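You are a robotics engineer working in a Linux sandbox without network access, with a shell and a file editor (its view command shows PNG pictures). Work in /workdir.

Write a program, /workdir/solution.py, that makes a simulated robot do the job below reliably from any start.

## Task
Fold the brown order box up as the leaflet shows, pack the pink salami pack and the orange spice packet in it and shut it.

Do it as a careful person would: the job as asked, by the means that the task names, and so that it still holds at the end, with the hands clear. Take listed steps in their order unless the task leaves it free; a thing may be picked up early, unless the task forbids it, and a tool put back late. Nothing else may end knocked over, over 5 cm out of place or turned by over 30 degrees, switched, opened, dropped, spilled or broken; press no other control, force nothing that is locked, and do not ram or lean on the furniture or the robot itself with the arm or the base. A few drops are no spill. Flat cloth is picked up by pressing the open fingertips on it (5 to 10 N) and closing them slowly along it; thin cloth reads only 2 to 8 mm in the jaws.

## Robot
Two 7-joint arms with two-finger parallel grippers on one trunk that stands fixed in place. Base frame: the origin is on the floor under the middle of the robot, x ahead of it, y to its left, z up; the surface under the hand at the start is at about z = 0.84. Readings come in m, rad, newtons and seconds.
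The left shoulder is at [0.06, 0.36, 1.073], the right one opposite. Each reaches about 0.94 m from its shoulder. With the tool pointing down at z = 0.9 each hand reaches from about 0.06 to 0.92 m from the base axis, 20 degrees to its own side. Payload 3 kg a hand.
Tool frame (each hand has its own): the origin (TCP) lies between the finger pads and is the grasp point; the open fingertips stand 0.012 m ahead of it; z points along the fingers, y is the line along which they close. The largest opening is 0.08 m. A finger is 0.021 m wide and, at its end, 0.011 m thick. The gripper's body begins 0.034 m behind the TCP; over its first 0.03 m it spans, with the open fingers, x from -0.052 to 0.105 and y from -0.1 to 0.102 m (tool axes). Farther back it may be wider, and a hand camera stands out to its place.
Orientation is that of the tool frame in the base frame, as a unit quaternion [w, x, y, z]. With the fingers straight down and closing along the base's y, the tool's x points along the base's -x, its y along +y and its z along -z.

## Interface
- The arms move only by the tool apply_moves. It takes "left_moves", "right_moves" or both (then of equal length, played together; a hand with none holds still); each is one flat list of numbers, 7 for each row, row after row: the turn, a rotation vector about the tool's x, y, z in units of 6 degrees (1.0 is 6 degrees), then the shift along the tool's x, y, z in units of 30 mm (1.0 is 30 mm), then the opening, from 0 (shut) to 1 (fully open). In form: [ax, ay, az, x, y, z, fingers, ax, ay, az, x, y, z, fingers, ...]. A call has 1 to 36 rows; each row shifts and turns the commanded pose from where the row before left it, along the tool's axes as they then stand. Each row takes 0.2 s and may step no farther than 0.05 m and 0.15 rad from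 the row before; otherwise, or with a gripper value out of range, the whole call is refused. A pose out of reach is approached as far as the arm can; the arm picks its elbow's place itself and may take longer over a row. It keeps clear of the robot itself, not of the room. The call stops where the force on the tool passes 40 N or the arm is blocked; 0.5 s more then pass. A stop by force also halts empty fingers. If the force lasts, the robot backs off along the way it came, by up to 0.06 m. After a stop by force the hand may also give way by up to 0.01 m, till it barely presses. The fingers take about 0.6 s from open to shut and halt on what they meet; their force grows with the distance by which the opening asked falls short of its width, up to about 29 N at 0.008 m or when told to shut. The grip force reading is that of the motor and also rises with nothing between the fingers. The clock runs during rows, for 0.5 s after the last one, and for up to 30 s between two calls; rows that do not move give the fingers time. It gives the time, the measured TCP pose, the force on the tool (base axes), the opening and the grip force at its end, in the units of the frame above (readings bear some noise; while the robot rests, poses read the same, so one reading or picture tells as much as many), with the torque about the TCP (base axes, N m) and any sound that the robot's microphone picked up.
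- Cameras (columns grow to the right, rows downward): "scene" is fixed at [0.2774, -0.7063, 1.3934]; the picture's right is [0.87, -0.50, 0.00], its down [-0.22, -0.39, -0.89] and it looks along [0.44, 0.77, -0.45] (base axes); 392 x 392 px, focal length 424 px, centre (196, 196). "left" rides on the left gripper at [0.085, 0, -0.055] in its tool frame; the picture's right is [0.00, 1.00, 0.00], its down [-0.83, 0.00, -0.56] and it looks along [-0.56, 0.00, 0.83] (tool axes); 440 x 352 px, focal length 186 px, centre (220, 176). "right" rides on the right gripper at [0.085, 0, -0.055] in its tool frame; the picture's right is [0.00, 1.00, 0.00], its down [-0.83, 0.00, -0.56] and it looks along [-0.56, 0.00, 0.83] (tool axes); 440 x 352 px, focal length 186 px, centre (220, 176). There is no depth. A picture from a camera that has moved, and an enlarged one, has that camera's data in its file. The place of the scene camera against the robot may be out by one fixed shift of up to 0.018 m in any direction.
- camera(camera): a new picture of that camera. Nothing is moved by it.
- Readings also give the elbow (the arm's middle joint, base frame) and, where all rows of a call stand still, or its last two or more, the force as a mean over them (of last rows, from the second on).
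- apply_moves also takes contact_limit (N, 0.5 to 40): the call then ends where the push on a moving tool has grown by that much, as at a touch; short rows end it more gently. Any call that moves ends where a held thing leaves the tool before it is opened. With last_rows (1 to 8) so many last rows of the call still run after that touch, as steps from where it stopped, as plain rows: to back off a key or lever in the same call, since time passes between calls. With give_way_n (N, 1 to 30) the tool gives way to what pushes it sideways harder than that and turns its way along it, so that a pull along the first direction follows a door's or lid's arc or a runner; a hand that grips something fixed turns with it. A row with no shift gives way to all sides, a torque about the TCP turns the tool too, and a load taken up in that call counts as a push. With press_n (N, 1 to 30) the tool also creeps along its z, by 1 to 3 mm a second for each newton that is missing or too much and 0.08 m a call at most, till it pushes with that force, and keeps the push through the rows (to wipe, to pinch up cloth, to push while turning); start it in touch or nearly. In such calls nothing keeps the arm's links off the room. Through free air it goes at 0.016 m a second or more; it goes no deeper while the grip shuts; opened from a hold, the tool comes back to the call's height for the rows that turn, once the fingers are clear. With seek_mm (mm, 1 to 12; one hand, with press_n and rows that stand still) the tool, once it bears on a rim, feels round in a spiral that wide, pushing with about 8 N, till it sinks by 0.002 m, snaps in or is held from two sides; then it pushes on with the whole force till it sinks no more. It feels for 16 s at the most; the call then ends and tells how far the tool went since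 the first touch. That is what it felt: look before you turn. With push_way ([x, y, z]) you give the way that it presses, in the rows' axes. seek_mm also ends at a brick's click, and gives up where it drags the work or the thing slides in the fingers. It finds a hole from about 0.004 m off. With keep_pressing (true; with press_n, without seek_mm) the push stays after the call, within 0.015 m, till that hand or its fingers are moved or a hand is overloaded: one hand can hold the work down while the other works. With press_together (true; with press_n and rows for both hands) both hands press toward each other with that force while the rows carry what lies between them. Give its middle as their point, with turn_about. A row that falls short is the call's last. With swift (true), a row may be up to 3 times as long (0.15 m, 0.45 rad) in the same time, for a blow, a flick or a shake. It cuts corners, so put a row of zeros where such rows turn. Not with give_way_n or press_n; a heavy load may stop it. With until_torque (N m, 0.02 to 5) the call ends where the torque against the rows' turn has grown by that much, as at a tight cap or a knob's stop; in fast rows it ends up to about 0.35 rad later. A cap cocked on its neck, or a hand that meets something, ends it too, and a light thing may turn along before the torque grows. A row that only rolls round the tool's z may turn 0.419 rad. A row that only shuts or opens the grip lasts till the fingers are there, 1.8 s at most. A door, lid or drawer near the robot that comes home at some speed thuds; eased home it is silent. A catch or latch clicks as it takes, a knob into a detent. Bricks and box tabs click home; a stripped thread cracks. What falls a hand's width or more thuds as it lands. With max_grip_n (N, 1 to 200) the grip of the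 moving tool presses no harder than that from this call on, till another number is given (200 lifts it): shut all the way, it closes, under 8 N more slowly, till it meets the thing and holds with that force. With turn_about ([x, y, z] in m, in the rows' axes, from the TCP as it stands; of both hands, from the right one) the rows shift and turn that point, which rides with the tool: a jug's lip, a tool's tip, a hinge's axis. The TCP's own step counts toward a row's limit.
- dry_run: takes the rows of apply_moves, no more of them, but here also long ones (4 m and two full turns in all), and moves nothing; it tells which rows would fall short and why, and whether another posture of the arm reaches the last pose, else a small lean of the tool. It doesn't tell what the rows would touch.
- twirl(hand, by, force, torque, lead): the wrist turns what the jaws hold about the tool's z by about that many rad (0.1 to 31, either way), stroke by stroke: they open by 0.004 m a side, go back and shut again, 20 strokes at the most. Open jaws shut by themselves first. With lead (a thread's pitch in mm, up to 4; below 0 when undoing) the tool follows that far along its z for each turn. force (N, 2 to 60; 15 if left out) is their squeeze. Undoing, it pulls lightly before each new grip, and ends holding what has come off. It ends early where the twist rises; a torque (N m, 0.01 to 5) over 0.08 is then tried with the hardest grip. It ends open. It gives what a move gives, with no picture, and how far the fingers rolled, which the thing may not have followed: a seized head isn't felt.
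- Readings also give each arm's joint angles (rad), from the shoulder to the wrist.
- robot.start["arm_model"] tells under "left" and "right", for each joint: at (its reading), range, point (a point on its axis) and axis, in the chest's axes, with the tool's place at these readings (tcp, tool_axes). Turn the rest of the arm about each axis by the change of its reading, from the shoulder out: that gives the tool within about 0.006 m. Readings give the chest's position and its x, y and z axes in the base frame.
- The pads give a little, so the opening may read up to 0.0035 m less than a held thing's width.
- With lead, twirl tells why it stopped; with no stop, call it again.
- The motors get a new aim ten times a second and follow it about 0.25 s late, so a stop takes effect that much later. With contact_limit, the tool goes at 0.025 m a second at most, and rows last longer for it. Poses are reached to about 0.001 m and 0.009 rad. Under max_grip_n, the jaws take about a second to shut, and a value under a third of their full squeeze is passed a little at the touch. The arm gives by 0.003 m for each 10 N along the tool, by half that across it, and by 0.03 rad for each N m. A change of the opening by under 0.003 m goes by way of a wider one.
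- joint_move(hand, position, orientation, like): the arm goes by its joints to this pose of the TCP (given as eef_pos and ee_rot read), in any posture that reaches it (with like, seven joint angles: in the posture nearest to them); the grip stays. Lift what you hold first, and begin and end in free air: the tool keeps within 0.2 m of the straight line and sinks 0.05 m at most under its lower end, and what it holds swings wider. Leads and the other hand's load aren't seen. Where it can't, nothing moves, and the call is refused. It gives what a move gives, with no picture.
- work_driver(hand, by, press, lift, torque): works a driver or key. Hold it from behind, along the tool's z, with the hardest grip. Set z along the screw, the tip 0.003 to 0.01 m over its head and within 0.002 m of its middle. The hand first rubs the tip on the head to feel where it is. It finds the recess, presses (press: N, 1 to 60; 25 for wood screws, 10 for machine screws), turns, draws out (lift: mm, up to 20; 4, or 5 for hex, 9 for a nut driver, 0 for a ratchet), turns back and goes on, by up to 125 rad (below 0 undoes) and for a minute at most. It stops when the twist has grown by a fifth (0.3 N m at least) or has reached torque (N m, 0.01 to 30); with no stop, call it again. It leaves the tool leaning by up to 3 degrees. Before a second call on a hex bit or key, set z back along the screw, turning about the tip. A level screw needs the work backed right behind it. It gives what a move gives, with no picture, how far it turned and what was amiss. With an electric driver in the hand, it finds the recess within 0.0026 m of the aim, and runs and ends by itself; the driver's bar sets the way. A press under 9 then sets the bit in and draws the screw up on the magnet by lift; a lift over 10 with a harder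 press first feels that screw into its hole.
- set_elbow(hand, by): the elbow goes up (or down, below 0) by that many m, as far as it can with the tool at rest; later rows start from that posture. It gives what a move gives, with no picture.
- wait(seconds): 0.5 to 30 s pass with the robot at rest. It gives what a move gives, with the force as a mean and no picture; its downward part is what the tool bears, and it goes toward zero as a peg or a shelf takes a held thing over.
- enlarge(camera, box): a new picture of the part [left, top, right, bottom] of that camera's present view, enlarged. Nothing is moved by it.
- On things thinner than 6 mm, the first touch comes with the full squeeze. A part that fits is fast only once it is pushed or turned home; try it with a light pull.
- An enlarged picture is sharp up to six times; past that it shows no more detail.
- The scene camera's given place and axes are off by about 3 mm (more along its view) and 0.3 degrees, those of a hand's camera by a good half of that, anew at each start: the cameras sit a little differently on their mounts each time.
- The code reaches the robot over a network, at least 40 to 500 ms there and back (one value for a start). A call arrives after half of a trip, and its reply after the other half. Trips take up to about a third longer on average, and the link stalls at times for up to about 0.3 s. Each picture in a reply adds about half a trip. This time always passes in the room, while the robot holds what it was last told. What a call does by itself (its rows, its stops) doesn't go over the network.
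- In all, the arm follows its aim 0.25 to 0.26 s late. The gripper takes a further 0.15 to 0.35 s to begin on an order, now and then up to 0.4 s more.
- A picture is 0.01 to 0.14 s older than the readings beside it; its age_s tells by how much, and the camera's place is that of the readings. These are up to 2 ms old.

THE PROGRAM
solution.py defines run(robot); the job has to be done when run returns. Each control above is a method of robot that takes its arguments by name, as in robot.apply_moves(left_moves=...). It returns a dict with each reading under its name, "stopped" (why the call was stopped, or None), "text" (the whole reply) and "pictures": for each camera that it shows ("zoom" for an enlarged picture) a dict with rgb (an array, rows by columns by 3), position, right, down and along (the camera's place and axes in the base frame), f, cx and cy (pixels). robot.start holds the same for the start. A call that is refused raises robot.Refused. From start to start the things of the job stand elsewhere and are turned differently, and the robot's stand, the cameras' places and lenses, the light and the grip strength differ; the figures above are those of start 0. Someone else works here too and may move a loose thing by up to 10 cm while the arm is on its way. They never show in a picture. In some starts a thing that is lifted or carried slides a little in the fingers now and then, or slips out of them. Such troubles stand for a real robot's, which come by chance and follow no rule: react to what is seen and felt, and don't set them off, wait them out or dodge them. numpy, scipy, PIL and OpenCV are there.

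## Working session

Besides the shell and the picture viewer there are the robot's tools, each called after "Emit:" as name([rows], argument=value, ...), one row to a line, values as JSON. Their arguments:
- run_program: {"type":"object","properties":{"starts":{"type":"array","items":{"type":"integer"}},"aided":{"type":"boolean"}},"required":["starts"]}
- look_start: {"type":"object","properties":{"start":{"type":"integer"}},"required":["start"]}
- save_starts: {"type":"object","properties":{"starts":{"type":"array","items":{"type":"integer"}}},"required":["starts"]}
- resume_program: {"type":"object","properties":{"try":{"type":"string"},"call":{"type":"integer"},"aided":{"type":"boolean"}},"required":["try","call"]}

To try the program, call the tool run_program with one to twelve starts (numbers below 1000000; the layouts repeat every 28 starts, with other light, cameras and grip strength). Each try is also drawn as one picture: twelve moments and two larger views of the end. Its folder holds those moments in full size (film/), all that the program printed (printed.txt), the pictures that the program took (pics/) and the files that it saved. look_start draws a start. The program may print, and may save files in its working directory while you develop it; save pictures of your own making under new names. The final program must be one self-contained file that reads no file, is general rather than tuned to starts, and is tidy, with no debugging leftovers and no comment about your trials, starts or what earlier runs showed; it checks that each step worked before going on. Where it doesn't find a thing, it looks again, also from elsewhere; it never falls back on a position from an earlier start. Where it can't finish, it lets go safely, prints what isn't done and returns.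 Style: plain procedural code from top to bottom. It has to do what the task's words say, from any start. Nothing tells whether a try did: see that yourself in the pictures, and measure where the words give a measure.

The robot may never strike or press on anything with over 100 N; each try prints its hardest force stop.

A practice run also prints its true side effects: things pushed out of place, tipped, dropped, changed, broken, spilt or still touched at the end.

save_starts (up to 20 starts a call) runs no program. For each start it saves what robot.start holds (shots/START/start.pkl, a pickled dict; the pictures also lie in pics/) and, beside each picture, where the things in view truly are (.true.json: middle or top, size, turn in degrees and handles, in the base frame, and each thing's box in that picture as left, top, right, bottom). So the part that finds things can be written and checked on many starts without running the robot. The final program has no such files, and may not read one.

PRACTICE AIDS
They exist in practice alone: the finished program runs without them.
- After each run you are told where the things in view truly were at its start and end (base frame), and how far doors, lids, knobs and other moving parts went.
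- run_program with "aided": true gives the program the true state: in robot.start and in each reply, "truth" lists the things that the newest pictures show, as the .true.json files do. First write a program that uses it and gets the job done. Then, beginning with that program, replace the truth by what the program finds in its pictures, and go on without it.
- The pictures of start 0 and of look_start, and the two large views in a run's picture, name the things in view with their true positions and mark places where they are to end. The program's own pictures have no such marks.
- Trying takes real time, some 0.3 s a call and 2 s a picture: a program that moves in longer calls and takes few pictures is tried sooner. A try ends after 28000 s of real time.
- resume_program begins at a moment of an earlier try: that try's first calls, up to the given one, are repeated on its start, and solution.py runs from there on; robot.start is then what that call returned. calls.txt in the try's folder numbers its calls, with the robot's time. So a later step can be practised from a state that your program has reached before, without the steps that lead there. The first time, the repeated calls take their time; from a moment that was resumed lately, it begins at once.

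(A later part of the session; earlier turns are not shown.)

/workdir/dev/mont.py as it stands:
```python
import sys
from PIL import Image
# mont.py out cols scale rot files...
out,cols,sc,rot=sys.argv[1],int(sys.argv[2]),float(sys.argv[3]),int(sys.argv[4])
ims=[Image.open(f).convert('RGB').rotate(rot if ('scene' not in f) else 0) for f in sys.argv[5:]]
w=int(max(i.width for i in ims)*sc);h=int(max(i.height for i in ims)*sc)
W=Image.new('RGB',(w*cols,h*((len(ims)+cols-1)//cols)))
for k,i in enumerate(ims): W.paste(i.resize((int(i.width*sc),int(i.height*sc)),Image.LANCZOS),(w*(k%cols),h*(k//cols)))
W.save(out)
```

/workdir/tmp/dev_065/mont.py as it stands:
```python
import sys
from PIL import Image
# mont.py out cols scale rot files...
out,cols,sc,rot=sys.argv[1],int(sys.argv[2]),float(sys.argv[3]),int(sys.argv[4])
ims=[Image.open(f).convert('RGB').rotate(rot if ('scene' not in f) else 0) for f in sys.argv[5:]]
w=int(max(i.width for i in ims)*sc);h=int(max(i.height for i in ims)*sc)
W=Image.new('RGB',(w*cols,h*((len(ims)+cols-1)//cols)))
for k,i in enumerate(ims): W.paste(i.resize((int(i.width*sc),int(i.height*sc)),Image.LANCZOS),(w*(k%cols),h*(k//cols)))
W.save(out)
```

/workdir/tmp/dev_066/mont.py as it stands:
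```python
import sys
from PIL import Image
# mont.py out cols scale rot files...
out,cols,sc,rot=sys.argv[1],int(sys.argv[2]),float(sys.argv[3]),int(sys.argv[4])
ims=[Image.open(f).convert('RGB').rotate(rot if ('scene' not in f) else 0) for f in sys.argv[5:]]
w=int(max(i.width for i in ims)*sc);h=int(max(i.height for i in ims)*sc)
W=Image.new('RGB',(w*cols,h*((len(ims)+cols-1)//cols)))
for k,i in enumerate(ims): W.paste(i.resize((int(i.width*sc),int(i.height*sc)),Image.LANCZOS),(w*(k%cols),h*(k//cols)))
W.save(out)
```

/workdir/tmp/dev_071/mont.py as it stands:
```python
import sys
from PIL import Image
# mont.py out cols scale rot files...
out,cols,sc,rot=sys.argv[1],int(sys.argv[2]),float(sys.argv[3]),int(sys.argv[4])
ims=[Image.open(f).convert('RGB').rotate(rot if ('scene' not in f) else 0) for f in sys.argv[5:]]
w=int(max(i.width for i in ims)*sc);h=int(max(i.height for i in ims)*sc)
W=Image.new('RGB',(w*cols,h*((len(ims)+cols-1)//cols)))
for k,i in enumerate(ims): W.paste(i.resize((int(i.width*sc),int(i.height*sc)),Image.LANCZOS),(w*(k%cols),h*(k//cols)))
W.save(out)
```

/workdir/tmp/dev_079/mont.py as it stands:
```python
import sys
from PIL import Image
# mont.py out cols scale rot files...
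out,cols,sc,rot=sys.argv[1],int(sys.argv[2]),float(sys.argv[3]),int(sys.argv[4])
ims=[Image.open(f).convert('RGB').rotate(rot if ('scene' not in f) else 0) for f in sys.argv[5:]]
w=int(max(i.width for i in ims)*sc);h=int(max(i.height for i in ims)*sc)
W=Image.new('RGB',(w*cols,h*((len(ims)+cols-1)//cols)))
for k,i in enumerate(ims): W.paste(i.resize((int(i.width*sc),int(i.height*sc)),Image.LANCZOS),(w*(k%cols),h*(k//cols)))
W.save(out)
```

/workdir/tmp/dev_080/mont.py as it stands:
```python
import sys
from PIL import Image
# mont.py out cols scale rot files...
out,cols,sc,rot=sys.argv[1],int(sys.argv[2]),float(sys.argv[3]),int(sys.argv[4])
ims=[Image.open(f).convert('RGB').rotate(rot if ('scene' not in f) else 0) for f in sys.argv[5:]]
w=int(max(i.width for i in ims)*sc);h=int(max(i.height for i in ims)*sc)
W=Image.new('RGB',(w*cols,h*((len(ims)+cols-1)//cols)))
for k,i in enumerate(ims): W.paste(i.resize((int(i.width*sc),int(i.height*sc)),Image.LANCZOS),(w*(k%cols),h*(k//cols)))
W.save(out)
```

View /workdir/tmp/m2.png

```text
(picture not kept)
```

View /workdir/runs/084_start133/film.png

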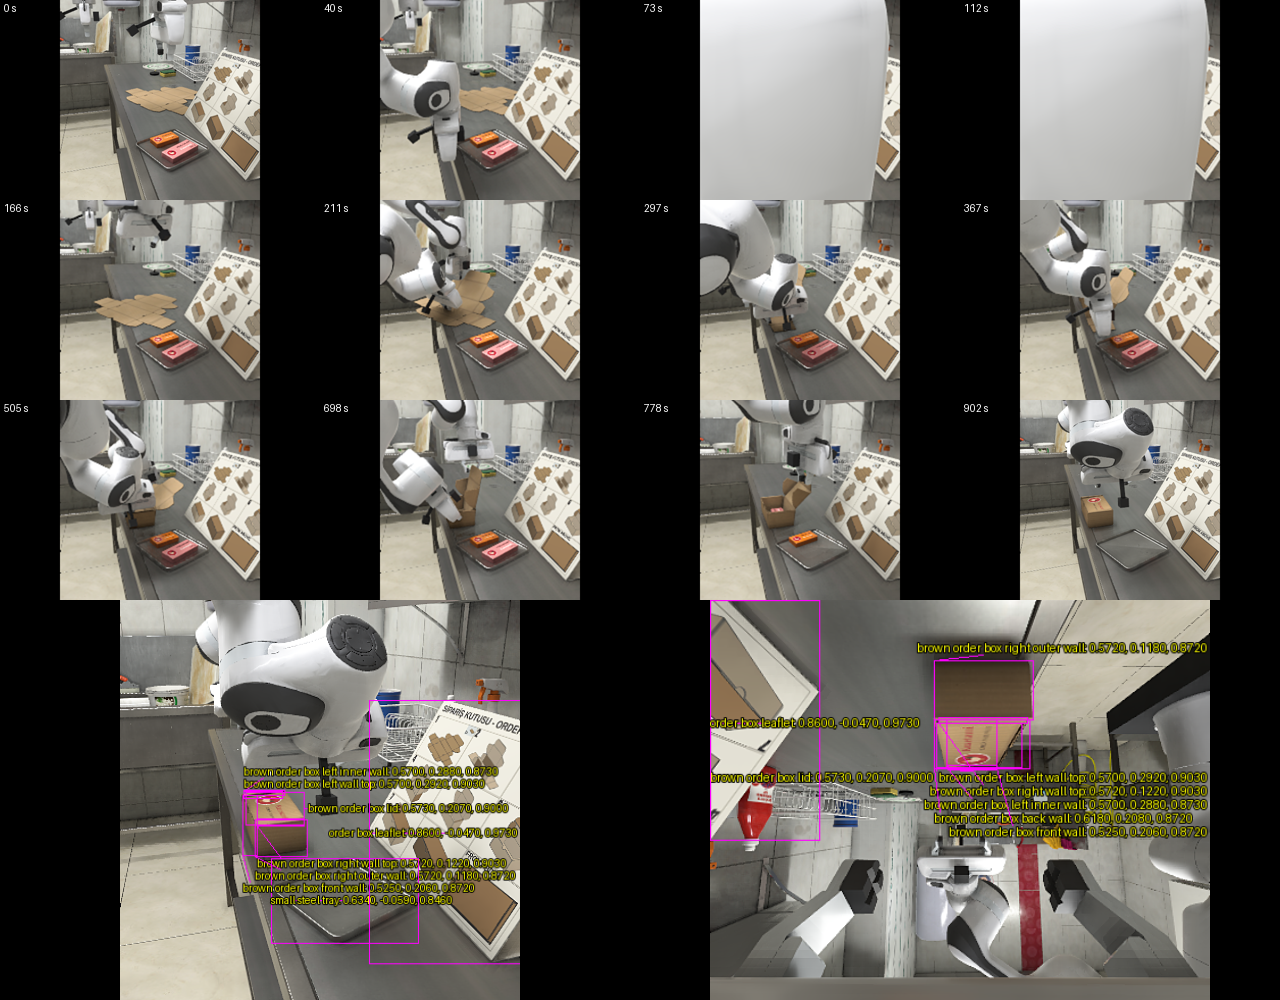

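View /workdir/runs/084_start101/film.png

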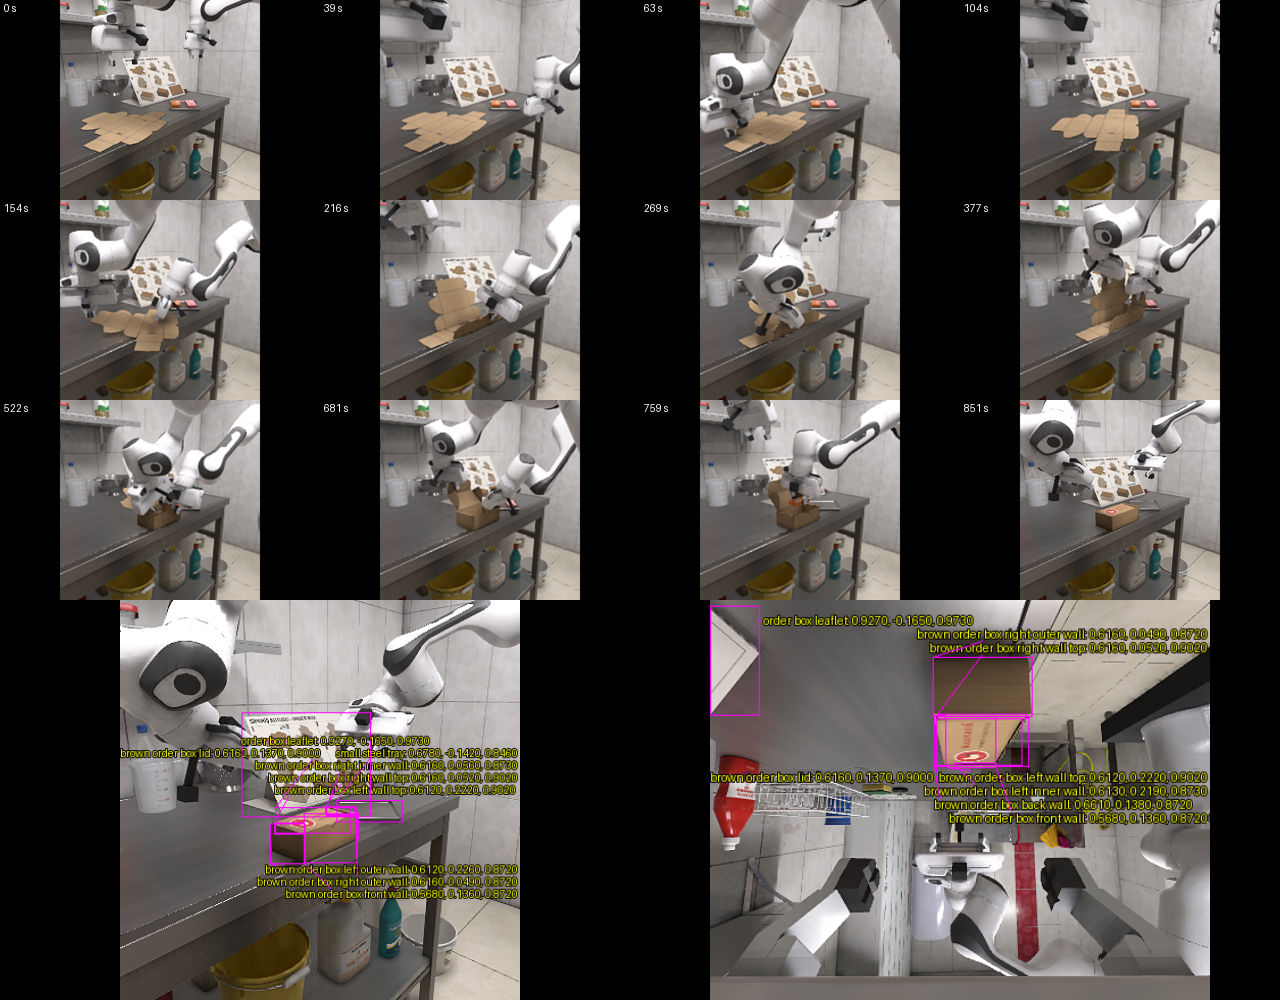

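```bash
cd /workdir; cmp solution.py runs/084_start133/solution.py && echo "solution.py is the tested one"; ls runs/084_start133/pics/*.png | tail -22; tail -75 runs/084_start133/calls.txt | cut -c1-110 | grep -n -i "camera\|enlarge"; grep -n "def pack_spice" -A22 solution.py
```

```text
solution.py is the tested one
runs/084_start133/pics/418_right.png
runs/084_start133/pics/420_right.png
runs/084_start133/pics/422_right.png
runs/084_start133/pics/428_left.png
runs/084_start133/pics/435_right.png
runs/084_start133/pics/437_right.png
runs/084_start133/pics/439_right.png
runs/084_start133/pics/441_right.png
runs/084_start133/pics/454_left.png
runs/084_start133/pics/456_right.png
runs/084_start133/pics/458_right.png
runs/084_start133/pics/460_right.png
runs/084_start133/pics/462_right.png
runs/084_start133/pics/464_right.png
runs/084_start133/pics/470_left.png
runs/084_start133/pics/477_right.png
runs/084_start133/pics/479_left.png
runs/084_start133/pics/481_right.png
runs/084_start133/pics/495_left.png
runs/084_start133/pics/497_right.png
runs/084_start133/pics/519_left.png
runs/084_start133/pics/521_right.png
10:404 778.8 s camera
12:406 782.5 s camera
14:408 785.8 s camera
16:410 788.5 s camera
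18:412 794.6 s camera
20:414 800.0 s camera
26:420 812.4 s camera
32:426 825.4 s camera
34:428 826.4 s camera
36:430 828.9 s camera
50:444 858.2 s camera
52:446 860.8 s camera
73:467 899.6 s camera
75:469 902.0 s camera
1513:def pack_spice(robot):
1514-    pack(robot, 'spice packet', 21)
1515-
1516-
1517-# ---------------------------------------------------------------- shutting
1518-
1519-def hold_wall_top(robot):
1520-    """Hold the box down with the right fingertips, clear of the lid and of the other arm."""
1521-    def fingers(u, z):
1522-        return put([u, -6, z], tool(0, 40), 56, (3, 0, 12))
1523-
1524-    move(robot, RIGHT, fingers(150, 130), fingers(90, 80), step=40)
1525-    move(robot, RIGHT, fingers(90, 66), step=10)
1526-    bear_down(robot, RIGHT, 30)
1527-
1528-
1529-def leave_wall_top(robot):
1530-    ease_off(robot, RIGHT)
1531-    move(robot, RIGHT, shifted(RIGHT, [0, 0, 12]), shifted(RIGHT, [70, 0, 90]))
1532-
1533-
1534-def tuck_point(back_wall, elevation, angle, distance):
1535-    """A point on the outer face of the tuck, at a distance from its crease."""
```

```bash
cd /workdir; F=""; for d in runs/084_*; do F="$F $(ls $d/pics/*left.png | tail -3 | head -1)"; done; echo $F; python3 dev/mont.py tmp/m3.png 4 0.8 0 $F
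```

```text
runs/084_start101/pics/419_left.png runs/084_start102/pics/439_left.png runs/084_start103/pics/416_left.png runs/084_start108/pics/430_left.png runs/084_start112/pics/444_left.png runs/084_start127/pics/430_left.png runs/084_start133/pics/479_left.png runs/084_start134/pics/439_left.png runs/084_start309/pics/489_left.png runs/084_start86/pics/416_left.png runs/084_start87/pics/437_left.png runs/084_start91/pics/428_left.png
```

View /workdir/tmp/m3.png

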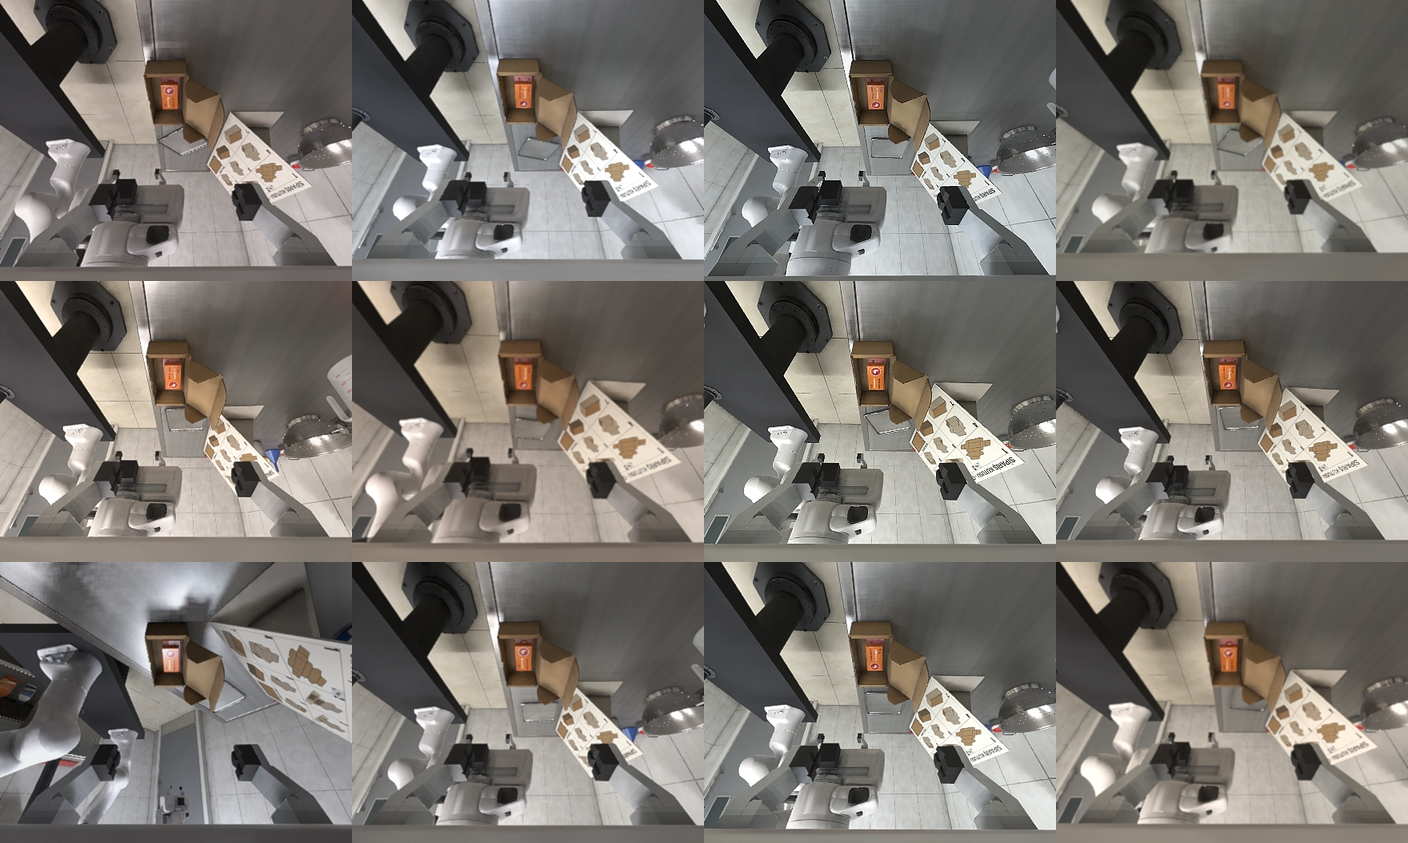

